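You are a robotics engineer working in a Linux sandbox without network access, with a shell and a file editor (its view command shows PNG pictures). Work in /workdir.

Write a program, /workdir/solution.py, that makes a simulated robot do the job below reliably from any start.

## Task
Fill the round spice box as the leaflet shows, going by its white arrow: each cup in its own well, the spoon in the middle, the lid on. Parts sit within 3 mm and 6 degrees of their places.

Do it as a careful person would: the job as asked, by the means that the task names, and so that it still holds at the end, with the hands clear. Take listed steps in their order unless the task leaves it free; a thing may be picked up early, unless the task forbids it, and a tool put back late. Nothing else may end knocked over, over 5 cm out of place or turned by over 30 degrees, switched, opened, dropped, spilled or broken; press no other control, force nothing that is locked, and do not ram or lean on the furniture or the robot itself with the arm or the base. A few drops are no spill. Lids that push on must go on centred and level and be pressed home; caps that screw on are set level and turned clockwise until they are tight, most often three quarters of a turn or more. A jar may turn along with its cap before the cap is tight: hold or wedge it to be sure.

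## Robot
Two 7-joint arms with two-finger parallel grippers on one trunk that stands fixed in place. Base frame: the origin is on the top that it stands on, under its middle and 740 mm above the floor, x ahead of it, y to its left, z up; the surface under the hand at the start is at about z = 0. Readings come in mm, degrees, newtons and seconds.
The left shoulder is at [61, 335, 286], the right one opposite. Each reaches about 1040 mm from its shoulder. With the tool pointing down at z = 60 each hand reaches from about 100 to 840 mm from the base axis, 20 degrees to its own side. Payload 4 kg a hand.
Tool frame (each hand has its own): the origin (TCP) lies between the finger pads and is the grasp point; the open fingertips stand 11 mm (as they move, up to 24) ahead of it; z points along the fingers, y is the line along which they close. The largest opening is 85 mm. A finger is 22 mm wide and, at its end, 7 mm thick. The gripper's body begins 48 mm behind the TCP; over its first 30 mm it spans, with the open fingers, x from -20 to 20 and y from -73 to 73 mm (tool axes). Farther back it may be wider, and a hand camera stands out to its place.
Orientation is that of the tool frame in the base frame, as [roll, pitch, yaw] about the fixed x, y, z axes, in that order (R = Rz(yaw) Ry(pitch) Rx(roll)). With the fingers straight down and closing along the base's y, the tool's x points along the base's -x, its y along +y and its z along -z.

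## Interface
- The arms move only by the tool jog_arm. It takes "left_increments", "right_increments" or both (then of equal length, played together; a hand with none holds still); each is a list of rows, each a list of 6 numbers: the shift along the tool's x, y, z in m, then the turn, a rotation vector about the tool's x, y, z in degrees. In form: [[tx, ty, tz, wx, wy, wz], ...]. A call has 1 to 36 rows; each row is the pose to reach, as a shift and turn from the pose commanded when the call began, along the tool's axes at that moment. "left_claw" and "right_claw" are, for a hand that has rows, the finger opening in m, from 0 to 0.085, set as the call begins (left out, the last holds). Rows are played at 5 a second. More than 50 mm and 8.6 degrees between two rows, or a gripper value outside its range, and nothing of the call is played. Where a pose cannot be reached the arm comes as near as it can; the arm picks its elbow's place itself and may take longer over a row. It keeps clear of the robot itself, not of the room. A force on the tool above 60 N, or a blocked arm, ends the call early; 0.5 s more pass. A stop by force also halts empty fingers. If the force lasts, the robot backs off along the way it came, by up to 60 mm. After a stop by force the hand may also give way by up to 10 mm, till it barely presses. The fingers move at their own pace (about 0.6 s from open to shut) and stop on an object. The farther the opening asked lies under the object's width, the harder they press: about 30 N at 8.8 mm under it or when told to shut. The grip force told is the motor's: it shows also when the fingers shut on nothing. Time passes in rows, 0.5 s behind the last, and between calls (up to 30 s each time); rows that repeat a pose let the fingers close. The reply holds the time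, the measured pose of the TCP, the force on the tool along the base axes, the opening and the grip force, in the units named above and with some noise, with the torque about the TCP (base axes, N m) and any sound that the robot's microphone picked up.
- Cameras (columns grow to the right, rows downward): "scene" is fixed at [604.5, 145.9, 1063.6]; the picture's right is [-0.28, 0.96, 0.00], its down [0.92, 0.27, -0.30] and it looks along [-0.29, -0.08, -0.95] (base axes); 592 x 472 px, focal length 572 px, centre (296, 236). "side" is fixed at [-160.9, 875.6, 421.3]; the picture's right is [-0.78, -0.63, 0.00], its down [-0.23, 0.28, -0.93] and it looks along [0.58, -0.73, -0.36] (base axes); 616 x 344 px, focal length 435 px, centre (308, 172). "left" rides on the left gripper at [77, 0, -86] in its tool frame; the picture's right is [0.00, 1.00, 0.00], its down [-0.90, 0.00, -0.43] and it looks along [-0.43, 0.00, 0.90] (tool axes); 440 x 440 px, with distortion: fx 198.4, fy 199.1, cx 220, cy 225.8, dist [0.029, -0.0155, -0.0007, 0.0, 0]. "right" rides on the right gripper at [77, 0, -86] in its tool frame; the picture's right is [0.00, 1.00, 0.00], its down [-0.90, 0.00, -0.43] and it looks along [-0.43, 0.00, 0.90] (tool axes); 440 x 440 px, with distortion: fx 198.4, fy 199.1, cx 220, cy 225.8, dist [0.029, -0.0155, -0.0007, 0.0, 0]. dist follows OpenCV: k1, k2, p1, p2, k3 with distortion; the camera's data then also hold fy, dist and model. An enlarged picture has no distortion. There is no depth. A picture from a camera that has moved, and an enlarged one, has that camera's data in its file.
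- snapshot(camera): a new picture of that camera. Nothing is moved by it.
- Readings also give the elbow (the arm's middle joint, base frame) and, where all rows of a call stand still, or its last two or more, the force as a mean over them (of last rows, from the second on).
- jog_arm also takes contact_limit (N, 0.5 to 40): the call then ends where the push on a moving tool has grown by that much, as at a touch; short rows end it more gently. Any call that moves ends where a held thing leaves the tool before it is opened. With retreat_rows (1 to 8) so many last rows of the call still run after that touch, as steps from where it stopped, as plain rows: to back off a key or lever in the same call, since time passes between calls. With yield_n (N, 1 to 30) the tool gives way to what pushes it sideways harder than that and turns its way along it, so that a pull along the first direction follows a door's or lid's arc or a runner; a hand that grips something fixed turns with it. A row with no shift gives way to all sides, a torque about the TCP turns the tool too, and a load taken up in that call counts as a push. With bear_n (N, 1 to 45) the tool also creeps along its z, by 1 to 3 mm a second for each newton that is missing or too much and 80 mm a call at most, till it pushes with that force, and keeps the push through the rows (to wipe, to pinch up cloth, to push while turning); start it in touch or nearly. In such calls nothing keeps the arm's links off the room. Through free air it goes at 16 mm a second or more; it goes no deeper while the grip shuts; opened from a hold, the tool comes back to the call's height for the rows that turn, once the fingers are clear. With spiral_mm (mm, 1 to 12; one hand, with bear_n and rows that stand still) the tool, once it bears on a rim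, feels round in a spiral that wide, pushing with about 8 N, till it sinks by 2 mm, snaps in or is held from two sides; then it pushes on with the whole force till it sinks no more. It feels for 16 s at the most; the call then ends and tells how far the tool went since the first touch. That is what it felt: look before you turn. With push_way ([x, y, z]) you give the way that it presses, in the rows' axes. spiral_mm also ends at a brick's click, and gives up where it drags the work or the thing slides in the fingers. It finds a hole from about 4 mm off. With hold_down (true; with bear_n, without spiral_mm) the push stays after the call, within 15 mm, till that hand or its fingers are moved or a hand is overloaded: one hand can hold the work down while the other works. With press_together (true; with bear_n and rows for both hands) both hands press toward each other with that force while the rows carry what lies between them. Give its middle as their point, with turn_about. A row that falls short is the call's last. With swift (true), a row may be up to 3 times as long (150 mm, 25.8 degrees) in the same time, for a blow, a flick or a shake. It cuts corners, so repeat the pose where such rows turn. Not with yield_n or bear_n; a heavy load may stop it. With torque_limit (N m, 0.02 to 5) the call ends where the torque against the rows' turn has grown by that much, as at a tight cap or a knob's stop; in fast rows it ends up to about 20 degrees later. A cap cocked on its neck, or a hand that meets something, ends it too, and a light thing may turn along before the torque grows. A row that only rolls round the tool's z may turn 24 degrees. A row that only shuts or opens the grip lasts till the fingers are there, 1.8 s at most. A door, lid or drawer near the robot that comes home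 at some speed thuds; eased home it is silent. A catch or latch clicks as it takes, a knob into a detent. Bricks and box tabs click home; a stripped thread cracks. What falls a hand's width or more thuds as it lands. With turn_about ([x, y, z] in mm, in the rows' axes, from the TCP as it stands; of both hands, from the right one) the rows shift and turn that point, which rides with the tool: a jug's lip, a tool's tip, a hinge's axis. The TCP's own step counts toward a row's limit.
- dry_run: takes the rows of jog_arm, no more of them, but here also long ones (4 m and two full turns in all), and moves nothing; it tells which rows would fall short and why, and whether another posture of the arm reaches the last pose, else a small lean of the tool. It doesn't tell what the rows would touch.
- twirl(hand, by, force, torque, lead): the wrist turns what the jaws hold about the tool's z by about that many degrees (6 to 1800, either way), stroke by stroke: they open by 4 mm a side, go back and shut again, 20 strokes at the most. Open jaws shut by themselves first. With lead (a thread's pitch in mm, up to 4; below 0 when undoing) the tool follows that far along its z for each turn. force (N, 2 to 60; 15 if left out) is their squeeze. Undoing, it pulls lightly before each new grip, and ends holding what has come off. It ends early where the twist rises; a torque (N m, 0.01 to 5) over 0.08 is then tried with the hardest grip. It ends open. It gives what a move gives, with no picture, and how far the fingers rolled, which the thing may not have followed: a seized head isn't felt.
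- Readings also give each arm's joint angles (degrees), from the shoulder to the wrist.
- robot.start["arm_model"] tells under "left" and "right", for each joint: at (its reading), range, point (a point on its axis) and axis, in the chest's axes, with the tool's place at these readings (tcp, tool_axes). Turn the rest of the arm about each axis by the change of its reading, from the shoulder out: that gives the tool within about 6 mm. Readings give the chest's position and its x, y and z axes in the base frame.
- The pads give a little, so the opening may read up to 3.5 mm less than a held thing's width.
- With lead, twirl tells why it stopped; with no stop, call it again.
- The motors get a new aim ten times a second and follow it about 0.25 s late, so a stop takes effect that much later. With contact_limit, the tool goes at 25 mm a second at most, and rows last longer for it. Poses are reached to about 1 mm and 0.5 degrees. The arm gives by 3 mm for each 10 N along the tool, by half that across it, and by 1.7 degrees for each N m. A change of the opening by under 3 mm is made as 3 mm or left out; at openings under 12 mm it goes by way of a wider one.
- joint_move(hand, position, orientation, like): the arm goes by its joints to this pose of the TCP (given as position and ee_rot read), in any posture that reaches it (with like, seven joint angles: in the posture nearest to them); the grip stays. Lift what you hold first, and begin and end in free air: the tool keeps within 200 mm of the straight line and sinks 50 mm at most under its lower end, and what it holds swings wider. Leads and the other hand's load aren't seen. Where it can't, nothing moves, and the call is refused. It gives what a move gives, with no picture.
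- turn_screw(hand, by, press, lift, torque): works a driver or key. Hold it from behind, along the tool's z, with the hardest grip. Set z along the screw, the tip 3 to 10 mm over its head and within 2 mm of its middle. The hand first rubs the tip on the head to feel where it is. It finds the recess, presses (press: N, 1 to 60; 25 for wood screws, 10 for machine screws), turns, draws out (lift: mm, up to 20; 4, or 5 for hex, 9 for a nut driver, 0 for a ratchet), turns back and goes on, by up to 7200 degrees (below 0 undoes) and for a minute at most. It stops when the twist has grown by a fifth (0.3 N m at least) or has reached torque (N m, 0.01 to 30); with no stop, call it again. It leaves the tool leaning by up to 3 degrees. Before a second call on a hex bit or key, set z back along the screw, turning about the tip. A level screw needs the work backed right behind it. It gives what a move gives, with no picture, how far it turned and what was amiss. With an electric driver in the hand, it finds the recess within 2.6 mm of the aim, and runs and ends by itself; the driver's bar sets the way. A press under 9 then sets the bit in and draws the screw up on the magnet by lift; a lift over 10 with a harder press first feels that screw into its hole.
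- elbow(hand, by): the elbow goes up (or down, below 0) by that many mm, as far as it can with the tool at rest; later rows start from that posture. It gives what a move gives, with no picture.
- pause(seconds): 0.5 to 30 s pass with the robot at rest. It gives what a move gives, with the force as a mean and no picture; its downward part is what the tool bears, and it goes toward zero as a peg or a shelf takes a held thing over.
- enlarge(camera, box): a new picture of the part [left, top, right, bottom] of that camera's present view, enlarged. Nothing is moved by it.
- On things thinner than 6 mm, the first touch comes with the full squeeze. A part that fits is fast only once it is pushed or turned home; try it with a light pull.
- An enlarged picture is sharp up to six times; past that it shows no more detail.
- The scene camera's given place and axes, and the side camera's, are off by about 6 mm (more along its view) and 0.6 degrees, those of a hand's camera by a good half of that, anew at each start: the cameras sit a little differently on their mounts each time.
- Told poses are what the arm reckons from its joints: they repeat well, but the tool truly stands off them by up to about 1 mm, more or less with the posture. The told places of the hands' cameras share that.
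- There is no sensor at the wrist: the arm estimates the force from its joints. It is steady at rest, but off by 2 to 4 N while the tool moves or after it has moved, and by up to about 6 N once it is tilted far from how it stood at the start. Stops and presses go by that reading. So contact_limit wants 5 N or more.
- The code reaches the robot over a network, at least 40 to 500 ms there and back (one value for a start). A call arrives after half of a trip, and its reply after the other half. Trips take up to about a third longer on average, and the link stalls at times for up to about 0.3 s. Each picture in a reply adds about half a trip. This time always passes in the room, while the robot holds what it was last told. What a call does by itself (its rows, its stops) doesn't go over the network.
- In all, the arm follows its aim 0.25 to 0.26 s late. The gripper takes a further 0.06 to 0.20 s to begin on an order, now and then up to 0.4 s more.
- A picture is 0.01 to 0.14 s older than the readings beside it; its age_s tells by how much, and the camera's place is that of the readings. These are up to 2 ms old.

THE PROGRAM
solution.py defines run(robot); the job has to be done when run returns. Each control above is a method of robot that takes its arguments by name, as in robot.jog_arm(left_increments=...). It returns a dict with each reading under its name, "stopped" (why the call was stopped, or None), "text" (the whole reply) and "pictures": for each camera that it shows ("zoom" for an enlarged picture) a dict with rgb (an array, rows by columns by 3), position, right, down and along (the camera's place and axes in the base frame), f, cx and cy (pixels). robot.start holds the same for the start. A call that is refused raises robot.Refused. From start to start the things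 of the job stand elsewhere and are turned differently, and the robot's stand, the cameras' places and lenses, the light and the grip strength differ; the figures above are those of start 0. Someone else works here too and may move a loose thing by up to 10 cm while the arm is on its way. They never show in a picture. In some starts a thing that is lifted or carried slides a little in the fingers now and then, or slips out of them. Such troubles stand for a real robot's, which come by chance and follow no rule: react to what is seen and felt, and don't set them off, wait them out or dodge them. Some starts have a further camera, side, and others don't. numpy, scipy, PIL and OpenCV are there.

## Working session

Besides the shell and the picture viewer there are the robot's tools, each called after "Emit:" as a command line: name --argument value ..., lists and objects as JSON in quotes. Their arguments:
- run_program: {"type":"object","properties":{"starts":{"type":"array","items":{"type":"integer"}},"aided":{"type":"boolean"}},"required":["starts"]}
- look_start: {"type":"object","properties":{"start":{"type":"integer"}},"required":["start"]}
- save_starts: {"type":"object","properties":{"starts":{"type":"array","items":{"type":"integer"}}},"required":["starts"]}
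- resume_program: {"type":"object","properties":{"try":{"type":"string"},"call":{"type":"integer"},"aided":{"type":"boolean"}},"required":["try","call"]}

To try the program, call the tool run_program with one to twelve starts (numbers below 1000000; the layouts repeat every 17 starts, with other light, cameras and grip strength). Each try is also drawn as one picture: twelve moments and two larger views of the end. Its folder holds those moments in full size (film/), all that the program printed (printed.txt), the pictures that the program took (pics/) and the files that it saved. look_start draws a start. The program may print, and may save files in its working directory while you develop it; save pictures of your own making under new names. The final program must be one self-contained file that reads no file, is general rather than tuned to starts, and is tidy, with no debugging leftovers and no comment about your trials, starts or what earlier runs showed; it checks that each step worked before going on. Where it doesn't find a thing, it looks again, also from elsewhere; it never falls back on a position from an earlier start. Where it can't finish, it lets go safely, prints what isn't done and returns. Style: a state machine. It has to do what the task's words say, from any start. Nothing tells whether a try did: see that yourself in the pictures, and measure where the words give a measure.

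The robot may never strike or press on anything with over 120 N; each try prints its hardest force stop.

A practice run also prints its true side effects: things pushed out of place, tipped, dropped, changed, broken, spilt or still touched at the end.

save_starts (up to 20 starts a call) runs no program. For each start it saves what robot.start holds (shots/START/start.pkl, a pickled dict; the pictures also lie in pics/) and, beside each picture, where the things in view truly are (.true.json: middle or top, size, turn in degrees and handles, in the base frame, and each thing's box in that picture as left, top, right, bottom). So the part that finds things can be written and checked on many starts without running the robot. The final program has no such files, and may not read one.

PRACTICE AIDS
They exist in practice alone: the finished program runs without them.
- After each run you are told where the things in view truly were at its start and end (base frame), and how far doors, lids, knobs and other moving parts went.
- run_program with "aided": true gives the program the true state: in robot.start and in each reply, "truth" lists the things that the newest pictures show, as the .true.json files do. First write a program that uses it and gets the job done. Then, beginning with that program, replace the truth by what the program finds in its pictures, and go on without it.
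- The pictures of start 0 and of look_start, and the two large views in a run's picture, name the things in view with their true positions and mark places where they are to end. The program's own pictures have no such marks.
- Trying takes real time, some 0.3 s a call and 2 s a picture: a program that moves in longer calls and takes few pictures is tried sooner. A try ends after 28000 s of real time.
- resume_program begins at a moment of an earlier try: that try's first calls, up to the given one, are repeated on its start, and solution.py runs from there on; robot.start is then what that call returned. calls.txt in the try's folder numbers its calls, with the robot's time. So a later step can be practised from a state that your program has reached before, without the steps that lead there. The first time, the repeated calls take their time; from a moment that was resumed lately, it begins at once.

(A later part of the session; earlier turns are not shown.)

```bash
cd /workdir; cat src/00_head.py src/05_const.py src/10_kin.py src/12_room.py src/13_parts.py
```

```text
"""Fills the round spice box as its leaflet shows: eight cups, the spoon, then the lid.

Lengths are in mm and angles in degrees, in the robot's base frame.
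"""
from collections import Counter
from copy import copy
from dataclasses import dataclass, replace
from enum import Enum

import cv2
import numpy as np
from scipy import ndimage
from scipy.optimize import linear_sum_assignment
from scipy.spatial import ConvexHull
from scipy.spatial.transform import Rotation

HANDS = ("left", "right")

# The parts, in mm. The box's own x axis is the way its arrow points.
BOX_RADIUS, BOX_TOP, LEDGE_TOP, PLATEAU_RADIUS = 114.0, 20.0, 12.2, 106.4
WELL_RING, WELL_RADIUS, WELL_LIP, WELL_FLOOR = 78.1, 24.7, 18.7, 8.0
WELL_ANGLES = -112.5 - 45.0 * np.arange(8)  # the leaflet's order: the four far wells, then the four near ones
SLOT = [(-13.9, -43.0), (13.9, -43.0), (13.9, 43.0), (-13.9, 43.0)]
SLOT_FLOOR = 15.0
ARROW = [(21.6, -13.5), (46.5, 0.0), (21.6, 13.5)]
CUP_RADIUS, RIM_RADIUS, CUP_HEIGHT, TRAY_FLOOR = 24.0, 23.5, 32.0, 4.0
SPOON_HEIGHT, SPOON_REST, BOWL, BOWL_RADIUS = 13.0, 11.0, np.array([28.0, 0.0, 8.3]), 12.0
LID_RADIUS, LID_SKIRT, LID_HEIGHT, KNOB_RADIUS = 112.5, 42.0, 61.0, 13.0

# The leaflet, in its own plane: x across from its middle, y up from its foot. Its last panel shows the box from above.
SHEET_WIDTH, SHEET_HEIGHT, SHEET_SLOPE = 420.0, 300.0, 62.0
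PANEL, PANEL_RADIUS = np.array([125.5, 65.0, 0.0]), 52.5
DARK_DISCS = [(PANEL, 44), ((-26.5, 68, 0), 48), ((-151, 195, 0), 30)]

# Tones: log brightness, red over green, and yellow over blue, all against the table top.
SPICES = {"cardamom": (-0.29, -0.04, 0.50), "rose petal": (0.04, 0.68, 0.04), "clove": (-0.94, 0.21, 0.06),
          "turmeric": (-0.21, 0.38, 1.37), "dried peel": (-0.35, 0.75, 1.04), "cinnamon": (-0.50, 0.52, 0.49),
          "rock sugar": (0.40, 0.15, 0.02), "chilli": (-0.62, 1.14, 0.59)}
WHITE = "rock sugar"
WOOD, KNOB, HANDLE, GOLD = (-0.68, 0.44, 0.32), (-0.65, 0.45, 0.37), (0.05, 0.32, 0.42), (-0.25, 0.37, 1.0)
# ---------------------------------------------------------------- geometry

UP = np.array([0.0, 0.0, 1.0])


def turn(axis, angle):
    """Rotation matrices about one axis, for an angle or an array of angles in degrees."""
    x, y, z = axis
    cross = np.array([[0, -z, y], [z, 0, -x], [-y, x, 0]], float)
    angle = np.radians(np.asarray(angle, float))[..., None, None]
    return np.eye(3) + np.sin(angle) * cross + (1 - np.cos(angle)) * (cross @ cross)


def turn_z(angle):
    return turn((0, 0, 1), angle)


def turn_y(angle):
    return turn((0, 1, 0), angle)


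def apply(rotation, vector):
    return np.einsum("...ij,...j->...i", rotation, vector)


def transposed(rotation):
    return np.swapaxes(rotation, -1, -2)


def length(vector):
    return np.linalg.norm(vector, axis=-1)


def wrapped(angle, period=360.0):
    return (angle + period / 2) % period - period / 2


def heading(angle):
    """Level unit vectors at these angles from the base's x."""
    angle = np.radians(angle)
    return np.stack([np.cos(angle), np.sin(angle), np.zeros_like(angle)], -1)


def bearing(vector):
    return np.degrees(np.arctan2(vector[..., 1], vector[..., 0]))


def at_height(point, z):
    point = np.array(point, float)
    point[..., 2] = z
    return point


def tool_axes(yaw, lean=0.0):
    """Tool pointing down with its camera on the side `yaw`; a lean swings the camera over the TCP."""
    return turn_z(yaw) @ turn_y(-np.asarray(lean, float)) @ np.diag([1.0, -1.0, -1.0])


class Arm:
    """Kinematics of one arm, for whole arrays of postures (degrees) at once."""

    def __init__(self, model, chest, chest_axes):
        frame = np.array(chest_axes, float).T
        self.limits = np.array(model["range"], float)
        self.zero = np.array(model["at"], float)
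        self.points = np.array(model["point"]) @ frame.T + chest
        self.axes = np.array(model["axis"]) @ frame.T
        self.axes /= length(self.axes)[:, None]
        self.tcp = frame @ model["tcp"] + chest
        self.tool = Rotation.from_matrix(frame @ np.array(model["tool_axes"]).T).as_matrix()
        self.tcp, self.tool, self.points, self.axes = self.forward(np.zeros(7))
        self.zero = np.zeros(7)
        self.signs = np.sign(self.axes[np.arange(7), [2, 1, 2, 1, 2, 1, 2]])
        self.base = at_height(self.points[0], 0.0)

    def forward(self, joints):
        """TCP, tool axes, and each joint's point and axis."""
        rotation = np.broadcast_to(np.eye(3), joints.shape[:-1] + (3, 3))
        shift = np.zeros(joints.shape[:-1] + (3,))
        points, axes = [], []
        for i in range(7):
            points.append(rotation @ self.points[i] + shift)
            axes.append(rotation @ self.axes[i])
            rotation = rotation @ turn(self.axes[i], joints[..., i] - self.zero[i])
            shift = points[-1] - rotation @ self.points[i]
        return rotation @ self.tcp + shift, rotation @ self.tool, np.stack(points, -2), np.stack(axes, -2)

    def follow(self, joints, tcp, tool, rounds=2):
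        """The posture reached by the least joint motion toward a nearby pose, and how far it misses."""
        for done in range(rounds + 1):
            now, now_tool, points, axes = self.forward(joints)
            twist = np.cross(transposed(now_tool), transposed(tool)).sum(-2) / 2
            error = np.concatenate([(tcp - now) / 1000, twist], -1)
            if done == rounds:
                return joints, 1000 * length(error[..., :3]) + 200 * length(now_tool - tool).max(-1)
            moves = np.concatenate([np.cross(axes, now[..., None, :] - points) / 1000, axes], -1)
            weights = np.linalg.solve(transposed(moves) @ moves + 1e-4 * np.eye(6), error[..., None])
            joints = joints + np.degrees(np.clip((moves @ weights)[..., 0], -0.5, 0.5))

    def posture(self, tcp, tool, swivel, flip):
        """Joint angles for a pose, with the elbow swung `swivel` from upright and the wrist bent to the side `flip`."""
        shoulder, elbow, wrist = self.points[[1, 3, 5], 2]
        upper, fore, hand = elbow - shoulder, wrist - elbow, self.tcp[2] - wrist
        span = tcp - hand * tool[..., 2] - at_height(self.base, shoulder)
        reach = length(span)[..., None]
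        along = span / reach
        raised = UP - along[..., 2:] * along
        raised /= length(raised)[..., None] + 1e-9
        swivel = np.radians(swivel)[..., None]
        outward = np.cos(swivel) * raised + np.sin(swivel) * np.cross(along, raised)
        cosine = np.clip((upper ** 2 + reach ** 2 - fore ** 2) / (2 * upper * reach), -1, 1)
        first = cosine * along + np.sqrt(1 - cosine ** 2) * outward
        back = wrapped(bearing(first) - bearing(span))
        leans_back = np.abs(back) > 110
        q1 = wrapped(bearing(first) + 180 * leans_back)
        q2 = np.degrees(np.arccos(first[..., 2])) * np.where(leans_back, -1, 1)
        frame = turn_z(q1) @ turn_y(q2)
        second = apply(transposed(frame), span - upper * first)
        q3, q4 = bearing(second), np.degrees(np.arccos(np.clip(second[..., 2] / length(second), -1, 1)))
        rest = transposed(frame @ turn_z(q3) @ turn_y(q4)) @ tool @ self.tool.T
        q5, q6 = bearing(rest[..., 2] * np.asarray(flip)[..., None]), flip * np.degrees(np.arccos(np.clip(rest[..., 2, 2], -1, 1)))
        q7 = bearing((transposed(turn_z(q5) @ turn_y(q6)) @ rest)[..., 0])
        return self.follow(np.stack([q1, q2, q3, q4, q5, q6, q7], -1) * self.signs, tcp, tool, rounds=3)

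    def slack(self, joints):
        """Degrees left to the nearest joint limit."""
        return np.minimum(joints - self.limits[:, 0], self.limits[:, 1] - joints).min(-1)


# ---------------------------------------------------------------- bodies and obstacles

def finger_tip(width):
    """How far the fingertips stand ahead of the TCP at this opening."""
    return min(24.0, np.sqrt(57.0 ** 2 - (width / 2 - 5.0) ** 2) - 32.0)


def hand_parts(width):
    """The hand as convex parts, each an array of balls (x, y, z, radius) in the tool frame."""
    tip, half = finger_tip(width), width / 2
    parts = []
    for side in (-1, 1):
        parts.append([(x, side * (half + y), tip - 2, 2) for x in (-9, 0, 9) for y in (2, 5)]
                     + [(x, side * (half + 7), tip - z, 6) for x in (-6, 6) for z in (12, 22, 32)])
        parts.append([(x, side * (half + y), tip - 47, 11) for x in (-8, 8) for y in (10, 22)]
                     + [(0, side * (half + 22 + k * (36 - half)), tip - 47 - k * (39 + tip), 16) for k in (0.3, 0.65, 1)])
    parts.append([(0, y, -68, 22) for y in (-22, 0, 22)])
    parts.append([(-44, y, z, 16) for y in (-8, 8) for z in (-90, -112)])
    parts.append([(80, 0, -100, 23), (55, 0, -113, 10)])
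    parts.append([(57, y, -150, 26) for y in (-26, 0, 26)])
    parts.append([(0, 0, z, radius) for z, radius in ((-120, 42), (-150, 42), (-185, 44), (-220, 48), (-260, 52))])
    return [np.array(part, float) for part in parts]


def placed(balls, origin, axes):
    """Balls given in a frame, for an array of poses of that frame."""
    centres = balls[:, :3] @ transposed(axes) + origin[..., None, :]
    return np.concatenate([centres, np.broadcast_to(balls[:, 3:], centres.shape[:-1] + (1,))], -1)


def link_balls(points):
    """Balls along the upper arm (the first six) and the forearm."""
    shoulder, elbow, wrist = (points[..., i, None, :] for i in (1, 3, 5))
    upper = shoulder + np.linspace(0, 1, 7)[:-1, None] * (elbow - shoulder)
    fore = elbow + np.linspace(0, 1, 6)[:, None] * (wrist - elbow)
    centres = np.concatenate([upper, fore], -2)
    radii = np.array([72, 68, 52, 50, 52, 66, 70, 62, 48, 46, 56, 60], float)
    return np.concatenate([centres, np.broadcast_to(radii[:, None], centres.shape[:-1] + (1,))], -1)


def column(foot, radius, top):
    return "column", (foot[0], foot[1], radius, top)


def block(centre, axes, half_size):
    return "block", (np.array(centre, float), axes, np.array(half_size, float))


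def rod(start, end, radius):
    return "rod", (np.array(start, float), np.array(end, float), radius)


def wall(normal, offset):
    return "wall", (np.array(normal, float), offset)


def gripper_blocks(tcp, axes, width):
    """The fingers and the palm, as they stand in the way of the hand's own camera."""
    pieces = ((12, 4, 20, 21), (14, 8, 32, 18), (20, 17, 62, 26))
    return [block(tcp - 70 * axes[:, 2], axes, (20, 75, 24))] + [
        block(tcp + axes @ (0, side * (width / 2 + y), finger_tip(width) - back), axes, (x, y + 0.7, z))
        for side in (-1, 1) for x, y, back, z in pieces]


def distance_to(obstacle, points):
    kind, shape = obstacle
    if kind == "wall":
        return shape[1] - points @ shape[0]
    if kind == "rod":
        start, end, radius = shape
        share = np.clip((points - start) @ (end - start) / max(length(end - start) ** 2, 1e-9), 0, 1)
        return length(points - start - share[..., None] * (end - start)) - radius
    if kind == "column":
        x, y, radius, top = shape
        beyond = np.stack([np.hypot(points[..., 0] - x, points[..., 1] - y) - radius, points[..., 2] - top], -1)
    else:
        beyond = np.abs((points - shape[0]) @ shape[1]) - shape[2]
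    return length(np.maximum(beyond, 0)) + np.minimum(beyond.max(-1), 0)


def gaps(obstacles, balls, horizon=30.0):
    """For each set of balls, its gap to each obstacle, up to the horizon."""
    sets = balls.reshape(-1, *balls.shape[-2:])
    result = np.full((len(sets), len(obstacles) + 1), horizon)
    for first in range(0, sets.shape[1], 6):
        group = sets[:, first:first + 6]
        middle = group[..., :3].mean(1)
        size = (length(group[..., :3] - middle[:, None]) + group[..., 3]).max(1)
        for i, obstacle in enumerate(obstacles):
            near = np.flatnonzero(distance_to(obstacle, middle) - size < horizon)
            if len(near):
                gap = (distance_to(obstacle, group[near, :, :3]) - group[near, :, 3]).min(1)
                result[near, i] = np.minimum(result[near, i], gap)
    return result.reshape(balls.shape[:-2] + (-1,))


def crowding(gap):
    """A cost that grows as the gaps along the last axis close, and soars once one is shut."""
    return (40 * np.exp(-np.maximum(gap, 0) / 5) + np.where(gap < 0, BLOCKED - 50 * gap, 0)).sum(-1)


BLOCKED = 1000.0
TABLE = wall(-UP, 0.0)
MAST_BALLS = [np.array(balls, float) for balls in ([(0, 0, 45, 50), (0, 0, 60, 50)], [(-95, 0, 104, 30), (45, 0, 104, 30)],
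                                                   [(0, 0, 110, 26), (-245, 0, 1000, 26)])]
MAST = [column((0, 0), 56, 75), block((-28, 0, 104), np.eye(3), (97, 36, 23)), rod((0, 0, 110), (-245, 0, 1000), 28)]


# ---------------------------------------------------------------- the parts as loads

def ring_of_balls(radius, z, count, size):
    return np.column_stack([(radius - size) * heading(np.arange(count) * 360.0 / count) + z * UP, np.full(count, size)])


@dataclass(eq=False)
class Kind:
    """How a kind of part is held and carried."""
    height: float
    width: float         # between the pads
    opening: float       # of the fingers on the way down to it
    release: float       # of the fingers when letting go
    overlap: float       # how far the fingertips reach below its top
    hover: float         # distance from which the hand looks before it takes it
    carry_height: float  # of its underside
    entry: float         # height over its place from which it is lowered by feel
    press: float         # force that seats it
    least_share: float   # of its outline that close views have to show
    sure_share: float    # of its outline that makes a second view needless
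    leans: tuple         # of the tool, to be tried in turn
    tilts: tuple         # at which it is sought if it does not stand level
    balls: np.ndarray
    grip_x: float = 0.0
    round: bool = True

    def grip(self, lean):
        """The point between the pads, in the part's own frame, for a tool that leans this much from the part's axis."""
        lowest = 8 * np.cos(np.radians(lean)) + 11 * np.sin(np.radians(abs(lean)))
        return np.array([self.grip_x, 0.0, self.height - self.overlap + lowest])

    def load(self, lean):
        """The part as balls in the tool frame."""
        axes = tool_axes(0.0, lean)
        return placed(self.balls, (finger_tip(self.width) - 8) * UP - self.grip(lean)[2] * UP @ axes, axes.T)


CUP = Kind(CUP_HEIGHT, 48, 66, 58, 18, 70, 54, 16, 8, 0.5, 0.7, (0, 12, 22, 32, 42, 52, 62), (22, 45),
           np.concatenate([ring_of_balls(CUP_RADIUS, z, 6, 8) for z in (8, 24)]))
SPOON = Kind(SPOON_HEIGHT, 12, 28, 22, 8, 70, 54, 12, 8, 0.5, 0.75, (0, 12, 22), (15,),
             np.array([(x, 0, 8, 10) for x in np.linspace(-50, 50, 6)]), grip_x=-12.0, round=False)
LID = Kind(LID_HEIGHT, 26, 54, 48, 14, 80, 56, 34, 20, 0.25, 0.5, (0, 12, 22), (6, 13),
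           np.concatenate([ring_of_balls(LID_RADIUS, z, 24, 8) for z in (8, 34)] + [ring_of_balls(60, 8, 6, 8)]))


@dataclass(eq=False)
class Part:
    """A part, or the place where it is to go. The foot is the middle of its underside."""
    name: str
    kind: Kind
    foot: np.ndarray
    yaw: float = 0.0
    pitch: float = 0.0  # by which it is tipped toward its yaw

    @property
    def axes(self):
        return turn_z(self.yaw) @ turn_y(self.pitch)

    @property
    def top(self):
        return self.foot + self.kind.height * self.axes[:, 2]

    def posed(self, foot, axes):
        """This part at a measured pose. A slight tilt, and any roll of the spoon, is left out."""
        if self.kind.round:
            yaw, pitch = bearing(axes[:, 2]), np.degrees(np.arccos(np.clip(axes[2, 2], -1, 1)))
        else:
            yaw, pitch = bearing(axes[:, 0]), -np.degrees(np.arcsin(axes[2, 0]))
        part = replace(self, yaw=yaw, pitch=pitch * (abs(pitch) > 5))
        return replace(part, foot=foot + self.kind.height * (axes - part.axes)[:, 2])

    def grasp_yaws(self):
        """The tool's yaws at which the pads lie flat enough on the part."""
        turns = np.arange(0.0, 360.0, 10.0 if self.kind.round else 180.0)
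        return self.yaw + turns[np.abs(np.sin(np.radians(self.pitch)) * np.sin(np.radians(turns))) < 0.2]

    def grasps(self, yaws, lean):
        """The tool's poses for holding the part, at these yaws and at this lean from the part's axis."""
        leans = lean - np.degrees(np.arctan2(heading(yaws) @ self.axes[:, 2], self.axes[2, 2]))
        tcp = self.foot + self.axes @ self.kind.grip(lean) - (finger_tip(self.kind.width) - 8) * tool_axes(yaws, leans)[..., 2]
        return np.column_stack([tcp, yaws, leans])

    def lifts(self, yaws, lean, backward):
        """Corners of the ways up to carrying height, where the part is set level: straight up, or back along the tool."""
        grasps, grip = self.grasps(yaws, lean), self.kind.grip(lean)
        foot = self.foot + (self.axes - turn_z(self.yaw)) @ grip
        rise = max(self.kind.carry_height - foot[2], 14.0) + 6 * (self.pitch != 0)
        along = pose_axes(grasps)[..., 2]
        way = 12 * UP + (rise - 12) * (along / along[..., 2:] if backward else UP + 0 * along)
        level = replace(self, foot=foot, pitch=0.0).grasps(yaws, lean)
        return np.stack([grasps, shifted(grasps, 12 * UP + 0 * along), shifted(grasps, way), shifted(level, way)], -2)

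    def obstacles(self):
        top = self.top[2]
        if self.kind is CUP:
            return [column(self.foot, CUP_RADIUS + 1, top)]
        if self.kind is LID:
            return [column(self.foot, LID_RADIUS + 2, self.foot[2] + LID_SKIRT), column(self.foot, KNOB_RADIUS + 2, top)]
        return [block(at_height(self.foot, 0), turn_z(self.yaw), (42, 13, top))]


@dataclass(eq=False)
class Pick:
    """A planned grasp."""
    goal: Part
    lean: float
    joints: np.ndarray
    hover: np.ndarray
    grasp: np.ndarray
    backward: bool
    crowding: float  # of the hand on its way down
    cost: float
```

```bash
cd /workdir; cat src/14_plan.py src/20_view.py src/22_fit.py src/23_shapes.py
```

```text
# ---------------------------------------------------------------- motion planning

def spread(start, end, count):
    """Evenly spaced steps from start to end, along a new next-to-last axis."""
    return start[..., None, :] + np.linspace(0, 1, count)[:, None] * (end - start)[..., None, :]


def through(corners, count):
    """Steps along straight pieces through the corners (next-to-last axis), the first corner left out."""
    steps = spread(corners[..., :-1, :], corners[..., 1:, :], count + 1)[..., 1:, :]
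    return steps.reshape(corners.shape[:-2] + (-1, corners.shape[-1]))


def pose_axes(pose):
    """A pose is (x, y, z, yaw, lean)."""
    return tool_axes(pose[..., 3], pose[..., 4])


def shifted(pose, shift):
    return pose + np.concatenate([shift, np.zeros(np.shape(shift)[:-1] + (2,))], -1)


class Planner:
    """Finds clear postures and paths for one arm among given obstacles."""

    def __init__(self, arm, obstacles):
        self.arm, self.obstacles = arm, obstacles
        self.random = np.random.default_rng()

    def hand_cost(self, poses, width):
        """Crowding of the hand alone along paths of poses."""
        balls = placed(np.concatenate(hand_parts(width)), poses[..., :3], pose_axes(poses))
        return crowding(gaps(self.obstacles + [column(self.arm.base, 54, 230)], balls).min(-2))

    def arm_cost(self, joints, width, load=None):
        """Crowding of the arm, with the hand's load, along paths of postures, and nearness to the joint limits."""
        tcp, tool, points, _ = self.arm.forward(joints)
        hand, links = placed(np.concatenate(hand_parts(width)), tcp, tool), link_balls(points)
        if load is not None:
            hand = np.concatenate([hand, placed(load, tcp, tool)], -2)
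        outer = np.concatenate([hand, links[..., 9:, :]], -2)
        upper = links[..., None, :4, :]
        own = (length(outer[..., -15:, None, :3] - upper[..., :3]) - outer[..., -15:, None, 3] - upper[..., 3]).min((-1, -2))
        gap = np.concatenate([gaps(self.obstacles, np.concatenate([links[..., 1:, :], hand], -2)),
                              gaps([column(self.arm.base, 54, 230), rod(*self.arm.points[[1, 1]], 70)], outer),
                              own[..., None]], -1)
        slack = self.arm.slack(joints).min(-1)
        return crowding(gap.min(-2)) + crowding(slack[..., None] - 3)

    def postures(self, poses, width):
        """For each usable way to hold each pose: the pose's index, the joint angles and a cost."""
        index, swivel, flip = (a.ravel() for a in np.meshgrid(np.arange(len(poses)), (0, -20, 20, -45, 45), (1, -1)))
        joints, miss = self.arm.posture(poses[index, :3], pose_axes(poses[index]), swivel, flip)
        usable = (miss < 0.5) & (self.arm.slack(joints) > 4) & (np.abs(joints[:, 3]) > 22)
        index, swivel, joints = index[usable], swivel[usable], joints[usable]
        if not len(index):
            return index, joints, np.zeros(0)
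        cost = self.arm_cost(joints[:, None], width) + 0.15 * np.abs(swivel) + 10 * np.exp(-np.abs(joints[:, 5]) / 12)
        order = np.argsort(cost)[:np.sum(cost < BLOCKED)]
        return index[order], joints[order], cost[order]

    def track(self, joints, poses):
        """The postures that the arm takes along paths of poses, and a cost for falling short or whipping round."""
        taken, worst, axes = [joints], 0, pose_axes(poses)
        for k in range(poses.shape[-2]):
            joints, miss = self.arm.follow(joints, poses[..., k, :3], axes[..., k, :, :])
            worst = np.maximum(worst, miss)
            taken.append(joints)
        taken = np.stack(taken, -2)
        travel = np.abs(np.diff(taken, axis=-2))
        stretched = np.abs(taken[..., 3]).min(-1) < 18
        whipping = np.maximum(travel[..., :6].max((-1, -2)) - 12, 0)
        return taken, BLOCKED * ((worst > 2.0) | stretched) + 0.03 * travel.sum((-1, -2)) + 4 * whipping

    def search(self, start, end, scatter, cost_of, good=60.0):
        """Corners of the cheapest path found from start to end: straight if that is good, else by two detour points."""
        best = spread(start, end, 4)
        best_cost = cost_of(best[None])[0]
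        if best_cost < good:
            return best[[0, 3]], best_cost
        for scale in (0.5, 1.0, 1.5, 1.0, 0.6, 1.5, 1.0, 0.5):
            tries = np.repeat(best[None], 90, 0)
            noise = self.random.normal(size=(90, 3, len(start))) * scatter * scale * self.random.random((90, 1, 1))
            tries[:, 1:3] += noise[:, :2] + noise[:, 2:]
            costs = cost_of(tries)
            if costs.min() < best_cost:
                best, best_cost = tries[costs.argmin()], costs.min()
            if best_cost < 2 * good:
                break
        return best, best_cost

    def joint_path(self, start, end, width):
        """Postures to pass through with the empty hand, or None."""
        ends = self.arm_cost(np.array([start, end])[:, None], width)

        def cost_of(corners):
            steps = through(corners, 10)
            if ends[0] >= BLOCKED:
                steps = steps[:, 4:]
            return self.arm_cost(steps, width) - ends[ends < BLOCKED].sum() + 0.02 * np.abs(np.diff(corners, axis=1)).sum((1, 2))

        corners, cost = self.search(start, end, np.array([25, 20, 20, 20, 15, 20, 15.0]), cost_of, good=25.0)
        return corners[1:] if cost + ends[ends < BLOCKED].sum() < BLOCKED else None

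    def carry_cost(self, joints, corners, part, drop):
        """Cost of carrying a part through the corners and of lowering it by `drop` at the last one."""
        taken, cost = self.track(joints, through(corners, 24 // (corners.shape[1] - 1)))
        cost = cost + self.arm_cost(taken[:, 1:], part.kind.width, part.kind.load(corners[0, 0, 4]))
        last = corners[:, -1]
        taken, lowering = self.track(taken[:, -1], spread(last, shifted(last, -drop * UP), 4)[:, 1:])
        return cost + lowering + self.arm_cost(taken, part.kind.release)

    def carry(self, joints, starts, costs, part, goal):
        """The best way to bring a part over its goal from any of the lifted starts: index, corners and cost."""
        kind, lean = part.kind, starts[0, 4]
        drop = kind.carry_height - goal.foot[2]
        if kind.round:
            yaws = np.arange(0.0, 360.0, 12.0)
        else:
            yaws = np.unique(np.round(wrapped(starts[:, 3] + goal.yaw - part.yaw), 2))
        ends = goal.grasps(yaws, lean)
        end_costs = self.hand_cost(spread(ends, shifted(ends, drop * UP), 3), kind.release)
        reached = np.isin(np.arange(len(ends)), self.postures(ends, kind.release)[0])
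        pairs = []
        for i, start in enumerate(starts):
            swing = wrapped(bearing(goal.foot - self.arm.base) - bearing(start[:3] - self.arm.base))
            for j in np.flatnonzero(reached & (end_costs < BLOCKED)):
                if kind.round or abs(wrapped(yaws[j] - start[3] - goal.yaw + part.yaw)) < 0.1:
                    for roll in wrapped(yaws[j] - start[3] - swing) + np.array([-360, 0, 360]):
                        if abs(roll) < 300:
                            pairs.append((costs[i] + end_costs[j] + 0.06 * abs(roll), i, j, start[3] + swing + roll))
        if not pairs:
            return 0, None, np.inf
        pairs = np.array(sorted(pairs))
        pairs = pairs[np.unique(np.linspace(0, 1, 130) ** 2.5 * (len(pairs) - 1) // 1 + np.arange(130)).astype(int) % len(pairs)]
        index = pairs[:, 1].astype(int)
        ends = shifted(ends[pairs[:, 2].astype(int)], drop * UP)
        ends[:, 3] = pairs[:, 3]
        corners = np.stack([starts[index], ends], 1)
        totals = costs[index] + self.carry_cost(joints[index], corners, part, drop)
        order = np.argsort(totals)
        best = index[order[0]], corners[order[0]], totals[order[0]]
        for k in order[[0, len(order) // 8, len(order) // 3]] if best[2] >= BLOCKED else ():
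            def cost_of(tries):
                tries[..., 2] = np.maximum(tries[..., 2], corners[k, :, 2].min())
                return self.carry_cost(np.repeat(joints[index[k]][None], len(tries), 0), tries, part, drop)

            found, cost = self.search(*corners[k], np.array([70, 70, 60, 30, 0.0]), cost_of, good=80.0)
            if cost + costs[index[k]] < best[2]:
                best = index[k], found, cost + costs[index[k]]
            if best[2] < BLOCKED:
                break
        return best

    def pick(self, part, goal, lean, posture, shunned):
        """The best grasp at this lean, for an arm now in this posture, from which the part can be brought to its goal, or None."""
        kind = part.kind
        grasps = part.grasps(part.grasp_yaws(), lean)
        grasps = grasps[(np.abs(grasps[:, 4]) < 70) & (np.abs(wrapped(grasps[:, 3:4] - np.array(shunned))) > 15).all(1)]
        hovers = shifted(grasps, -kind.hover * pose_axes(grasps)[..., 2])
        crowded = self.hand_cost(spread(hovers, grasps, 4), kind.opening) if len(grasps) else np.zeros(0)
        clear = crowded < BLOCKED
        grasps, hovers, crowded = grasps[clear], hovers[clear], crowded[clear]
        index, joints, _ = self.postures(hovers, kind.opening) if clear.any() else ((), None, None)
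        if not len(index):
            return None
        grasps, hovers, crowded = grasps[index], hovers[index], crowded[index]
        taken, costs = self.track(joints, spread(hovers, grasps, 5)[:, 1:])
        costs = costs + self.arm_cost(taken, kind.opening) + 0.1 * np.abs(joints[:, 2]) + 0.03 * np.abs(joints - posture).sum(-1)
        lifts = np.stack([part.lifts(grasps[:, 3], lean, backward) for backward in (False, True)])
        count = 2 + int(abs(part.pitch) / 10)
        tracks = [self.track(taken[:, -1], through(lift, count)) for lift in lifts]
        resting = gaps(self.obstacles, placed(kind.balls, part.foot, part.axes))
        rising = Planner(self.arm, [obstacle for obstacle, gap in zip(self.obstacles, resting) if gap > 2])
        lifting = np.array([cost + rising.arm_cost(path[:, count:], kind.width, kind.load(lean)) + 10 * backward
                            for backward, (path, cost) in enumerate(tracks)])
        way, rows = lifting.argmin(0), np.arange(len(costs))
        lifts, costs = lifts[way, rows], costs + lifting[way, rows]
        lifted = np.array([path[:, -1] for path, _ in tracks])[way, rows]
        order = np.argsort(costs)
        order = order[costs[order] < BLOCKED]
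        order = order[np.sort(np.unique(index[order] * 2 + (joints[order, 5] > 0), return_index=True)[1])][:16]
        if not len(order):
            return None
        best, _, cost = self.carry(lifted[order], lifts[order, -1], costs[order], part, goal)
        k = order[best]
        return Pick(goal, lean, joints[k], hovers[k], grasps[k], bool(way[k]), crowded[k], cost) if cost < BLOCKED else None


# ---------------------------------------------------------------- pictures

class View:
    """One picture with its camera.

    `mount` corrects the told camera by a shift and a turn in its own axes; `blocking` are obstacles in its way.
    """

    def __init__(self, picture, mount=(0,) * 6, blocking=()):
        self.image = np.asarray(picture["rgb"], np.float32)
        self.told_position = np.array(picture["position"], float)
        self.told_axes = Rotation.from_matrix(np.array([picture[k] for k in ("right", "down", "along")]).T).as_matrix()
        self.focal = np.array([picture["f"], picture.get("fy", picture["f"])], float)
        self.centre = np.array([picture["cx"], picture["cy"]], float)
        self.distortion = np.array(picture.get("dist", np.zeros(5)), float)
        self.size = np.array(self.image.shape[1::-1])
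        self.blocking = list(blocking)
        self.remount(mount)

    def remount(self, mount):
        self.mount = mount
        self.position = self.told_position + self.told_axes @ np.asarray(mount[:3], float)
        self.axes = self.told_axes @ Rotation.from_rotvec(mount[3:], degrees=True).as_matrix()

    def carried(self, origin, axes):
        """This camera, once the frame that it is given in has moved to this pose."""
        view = copy(self)
        view.told_position, view.told_axes = origin + axes @ self.told_position, axes @ self.told_axes
        view.remount(self.mount)
        return view

    def window(self, point, radius):
        """The square of the picture that shows this far round a point."""
        half = np.clip(radius / self.grain(point), 20, self.size.min() / 2 - 1)
        middle = np.clip(self.project(point), half, self.size - half)
        return [int(pixel) for pixel in (*(middle - half), *(middle + half))]

    def project(self, points):
        local = (np.asarray(points, float) - self.position) @ self.axes
        x, y = np.moveaxis(local[..., :2] / np.maximum(local[..., 2:], 1e-3), -1, 0)
        k1, k2, p1, p2, k3 = self.distortion
        r = np.minimum(x * x + y * y, 3.0)
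        gain = 1 + r * (k1 + r * (k2 + r * k3))
        bent = [x * gain + 2 * p1 * x * y + p2 * (r + 2 * x * x), y * gain + p1 * (r + 2 * y * y) + 2 * p2 * x * y]
        return np.stack(bent, -1) * self.focal + self.centre

    def rays(self, pixels):
        pixels = np.asarray(pixels, float)
        flat = cv2.undistortPoints(((pixels - self.centre) / self.focal).reshape(-1, 1, 2), np.eye(3), self.distortion)
        return np.concatenate([flat.reshape(pixels.shape), np.ones(pixels.shape[:-1] + (1,))], -1) @ self.axes.T

    def on_level(self, pixels, z):
        rays = self.rays(pixels)
        return self.position + rays * (z - self.position[2]) / np.minimum(rays[..., 2:], -1e-3)

    def shows(self, points, border=2):
        pixels = self.project(points)
        return ((pixels > border) & (pixels < self.size - border)).all(-1)

    def colours(self, points, image=None):
        """The picture's colours where these points appear."""
        image = self.image if image is None else image
        pixels = np.clip(self.project(points) - 0.5, -5, self.size + 5).astype(np.float32)
        count = pixels.size // 2
        table = np.resize(pixels, (-(-count // 1024), 1024, 2))
        found = cv2.remap(image, table, None, cv2.INTER_LINEAR, borderMode=cv2.BORDER_REPLICATE)
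        return found.reshape((-1,) + image.shape[2:])[:count].reshape(pixels.shape[:-1] + image.shape[2:])

    def grain(self, points):
        """Millimetres per pixel at these points."""
        return (np.asarray(points) - self.position) @ self.axes[:, 2] / self.focal[0]


# ---------------------------------------------------------------- fitting outlines to edges

BRIGHTER, DARKER = (1 / 3, 1 / 3, 1 / 3), (-1 / 3, -1 / 3, -1 / 3)
OFF_WOOD, OFF_YELLOW = (-0.3, 0.8, 0.3), (-0.4, -0.6, 0.7)


def outline(points, normals, change, line=False):
    """Rows of point, outward normal, the step in log colour sought along it, and 1 where it is a thin line instead."""
    return np.column_stack([points, normals, np.broadcast_to(change, points.shape), np.full(len(points), float(line))])


def circle(radius, count, z=0.0, centre=0.0):
    """Points on a level circle, and their outward normals."""
    normals = heading(np.arange(count) * 360.0 / count)
    return centre + radius * normals + z * UP, normals


def polygon(corners, spacing, z, inset=2.5):
    """Points along a level, counter-clockwise polygon, short of its corners, and their outward normals."""
    corners = np.column_stack([corners, np.full(len(corners), z)])
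    points, normals = [], []
    for start, end in zip(corners, np.roll(corners, -1, 0)):
        side = length(end - start)
        steps = np.linspace(inset, side - inset, int(side / spacing) + 1)[:, None]
        points.append(start + steps * (end - start) / side)
        normals.append(np.cross(end - start, UP) / side + 0 * steps)
    return np.concatenate(points), np.concatenate(normals)


def silhouette(rings, count, eye):
    """The outermost points, as the eye sees them, of a turned body given by rings (radius, z)."""
    normals = circle(1, count)[1]
    points = np.array([radius * normals + z * UP for radius, z in rings])
    ground = eye + (points - eye) * eye[2] / (eye[2] - points[..., 2:])
    return points[(ground * normals).sum(-1).argmax(0), np.arange(count)], normals


def find_edges(view, points, normals, tangents, rows, reach):
    """How far along its normal the edge of each outline point lies, preferring near ones, and its strength."""
    step = max(0.4 * float(np.median(view.grain(points))), reach / 24)
    offsets = np.arange(-int(reach / step) - 5, int(reach / step) + 6) * step
    spots = (points[:, None, None] + offsets[:, None, None] * normals[:, None, None]
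             + np.linspace(-2.5, 2.5, 3)[:, None] * step * tangents[:, None, None])
    colours = view.colours(spots).mean(2) + 12
    signal = (colours / colours.mean(1, keepdims=True) * rows[:, None, 6:9]).sum(-1)
    slope = 7 * ndimage.gaussian_filter1d(signal, 2.0, axis=1, order=1, mode="nearest")
    ridge = 3 * (ndimage.gaussian_filter1d(signal, 1.5, mode="nearest") - ndimage.gaussian_filter1d(signal, 4.0, mode="nearest"))
    response = np.where(rows[:, 9:] > 0, ridge, slope)
    peaks = (response[:, 1:-1] >= response[:, :-2]) & (response[:, 1:-1] > response[:, 2:])
    score = response[:, 1:-1] * peaks * np.exp(-0.5 * (offsets[1:-1] / reach) ** 2) * (np.abs(offsets[1:-1]) <= reach)
    index, best = np.arange(len(points)), score.argmax(1) + 1
    before, top, after = (response[index, best + k] for k in (-1, 0, 1))
    fraction = np.clip(0.5 * (before - after) / np.minimum(before - 2 * top + after, -1e-9), -1, 1)
    return offsets[best] + fraction * step, np.where(score.max(1) > 0, top, 0.0)


def hidden(view, points, obstacles):
    """Which points lie outside the picture or behind an obstacle."""
    samples = points[:, None] + np.linspace(0.025, 0.85, 26)[:, None] * (view.position - points)[:, None]
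    return np.any([(distance_to(obstacle, samples) < 0).any(1) for obstacle in (*view.blocking, *obstacles)] + [~view.shows(points)], axis=0)


class Sighting:
    """The edges of a body that one view shows near where the body is thought to be."""

    def __init__(self, view, shape, origin, axes, reach, obstacles):
        rows = shape((view.position - origin) @ axes)
        rows = rows[~hidden(view, origin + rows[:, :3] @ axes.T, obstacles)]
        self.view, self.points, self.normals, self.weights = view, rows[:, :3], rows[:, 3:6], np.zeros(len(rows))
        self.pixels = np.zeros((0, 2))
        if len(rows):
            points, normals = origin + self.points @ axes.T, self.normals @ axes.T
            offsets, strength = find_edges(view, points, normals, np.cross(normals, axes[:, 2]), rows, reach)
            self.pixels = view.project(points + offsets[:, None] * normals)
            self.weights = np.clip(strength / 0.2, 0, 1)
        self.rays = view.rays(self.pixels) @ view.axes if len(rows) else np.zeros((0, 3))

    def errors(self, origin, axes):
        """Millimetres by which the edges miss the outline of a body at this pose."""
        eye, rays = (self.view.position - origin) @ axes, self.rays @ self.view.axes.T @ axes
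        planes = np.cross(np.cross(self.normals, UP), rays)
        return ((self.points - eye) * planes).sum(-1) / length(planes)


def robust_fit(errors_of, weights, start, prior, sigmas, scale):
    """Reweighted least squares that ignores errors far beyond `scale` and keeps near the prior."""
    values = np.array(start, float)
    for _ in range(4):
        errors = errors_of(values)
        slopes = np.array([errors_of(values + 0.01 * unit) - errors for unit in np.eye(len(values))]) * 100
        trust = weights / (1 + (errors / scale) ** 2) ** 2 / (3 * scale) ** 2
        values -= np.linalg.solve((slopes * trust) @ slopes.T + np.diag(sigmas ** -2.0),
                                  (slopes * trust) @ errors + (values - prior) / sigmas ** 2)
    return values


def moved(origin, axes, frame, change):
    """A pose after a shift along, and a turn about, the axes of a frame."""
    return origin + frame @ change[:3], Rotation.from_rotvec(frame @ change[3:], degrees=True).as_matrix() @ axes


def fit_body(views, shape, origin, axes, sigmas, reaches, obstacles=(), frame=np.eye(3)):
    """Refines a body's pose by its edges; also gives the share of its visible outline that was found."""
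    change, sigmas = np.zeros(6), np.maximum(sigmas, 1e-3)

    def errors_of(values):
        pose = moved(origin, axes, frame, values)
        return np.concatenate([seen.errors(*pose) for seen in sightings])

    for reach in reaches:
        sightings = [Sighting(view, shape, *moved(origin, axes, frame, change), reach, obstacles) for view in views]
        weights = np.concatenate([seen.weights for seen in sightings])
        if len(weights) < 12 * len(views):
            return origin, axes, 0.0
        change = robust_fit(errors_of, weights, change, 0.0, sigmas, reach / 2.5)
    close = np.abs(errors_of(change)) < 0.3 + 0.4 * views[0].grain(origin)
    return *moved(origin, axes, frame, change), float(np.mean(close & (weights > 0.25)))


def calibrate(views, shape, origin, axes, obstacles):
    """From several views of the box: the hand camera's mount, the box's pose, and the least share of it that a view confirms."""
    values = np.zeros(9)
    sigmas = np.array([4, 4, 8, 0.4, 0.4, 0.4, 30, 30, 10.0])

    def pose(values):
        for view in views:
            view.remount(values[:6])
        return origin + [values[6], values[7], 0], turn_z(values[8]) @ axes

    fits = [fit_body([view], shape, origin, axes, np.array([20, 20, 10, 1, 1, 6]), (14, 10, 7, 5, 3, 2), obstacles) for view in views]
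    sightings = [Sighting(view, shape, *fit[:2], 1.5, obstacles) for view, fit in zip(views, fits)]
    weights = np.concatenate([seen.weights for seen in sightings])
    for scale in (20, 5, 1.5, 0.6):
        values = robust_fit(lambda values: np.concatenate([seen.errors(*pose(values)) for seen in sightings]),
                            weights, values, 0.0, sigmas, scale)
    shares = [fit_body([view], shape, *pose(values), np.array([1, 1, 1, 0, 0, 1]), (1.5,), obstacles)[2] for view in views]
    return values[:6], *pose(values), min(shares)


# ---------------------------------------------------------------- the things' outlines, as functions of the eye's place

def box_shape(filled=()):
    """The outline of the box, with the rims of the cups in the wells that are filled."""
    fixed = [outline(*polygon(SLOT, 4, BOX_TOP), BRIGHTER), outline(*polygon(ARROW, 2, BOX_TOP), DARKER)]
    for well, angle in enumerate(WELL_ANGLES):
        if well in filled:
            fixed.append(outline(*circle(RIM_RADIUS, 16, WELL_FLOOR + CUP_HEIGHT, WELL_RING * heading(angle)), BRIGHTER, True))
        else:
            fixed.append(outline(*circle(WELL_RADIUS, 30, WELL_LIP, WELL_RING * heading(angle)), BRIGHTER))
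    rings = [(BOX_RADIUS, 0.0), (BOX_RADIUS, LEDGE_TOP), (PLATEAU_RADIUS, BOX_TOP)]
    return lambda eye: np.concatenate(fixed + [outline(*silhouette(rings, 100, eye), OFF_WOOD)])


def cup_shape(spice, held=False):
    """Where the spice's colour ends at the rim. White shows no such edge: there the rim itself serves."""
    if spice != WHITE:
        rows = outline(*circle(RIM_RADIUS - 0.4, 48, CUP_HEIGHT), (0, 0.4, 0.6))
    elif held:
        rows = outline(*circle(CUP_RADIUS, 48, CUP_HEIGHT), DARKER)
    else:
        rows = outline(*circle(RIM_RADIUS, 48, CUP_HEIGHT), (1, 1, 1), True)
    return lambda eye: rows


def spoon_shape(eye):
    points, normals = polygon([(-39.5, -6), (7.5, -6), (7.5, 6), (-39.5, 6)], 2, 11.0, inset=2)
    hidden_end = np.where(normals[:, 0] * eye[0] > 0, 9.0, -1.0) * np.abs(normals[:, 0])
    handle = outline(points - hidden_end[:, None] * UP, normals, OFF_YELLOW)
    bowl = outline(*circle(BOWL_RADIUS, 36, centre=BOWL), OFF_YELLOW)
    return np.concatenate([handle[(normals[:, 0] < 0.5) | (np.abs(points[:, 1]) > 3)], bowl[bowl[:, 3] > -0.5]])


def lid_shape(eye):
    """The bright band above the lid's lower edge, its shoulder, and the far side of its knob."""
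    knob = outline(*circle(KNOB_RADIUS - 0.5, 40, LID_HEIGHT - 1.1), OFF_WOOD)
    return np.concatenate([outline(*circle(108.5, 60, 10.6), BRIGHTER), outline(*circle(111.9, 60, 10.7), DARKER),
                           outline(*circle(109.6, 60, 36.3), (-1.2, 2.4, -0.9)), knob[knob[:, 3:6] @ heading(bearing(eye)) < 0.1]])


def shape_of(part, held=False):
    return cup_shape(part.name, held) if part.kind is CUP else spoon_shape if part.kind is SPOON else lid_shape


def panel_shape(eye):
    return outline(*circle(PANEL_RADIUS, 60, centre=PANEL), BRIGHTER)


def sheet_shape(eye):
    half = SHEET_WIDTH / 2
    rows = outline(*polygon([(-half, 0), (half, 0), (half, SHEET_HEIGHT), (-half, SHEET_HEIGHT)], 8, 0.0, inset=6), (-1, 0, 0))
    return np.concatenate([rows[rows[:, 1] < 0.6 * SHEET_HEIGHT], panel_shape(eye)])
```

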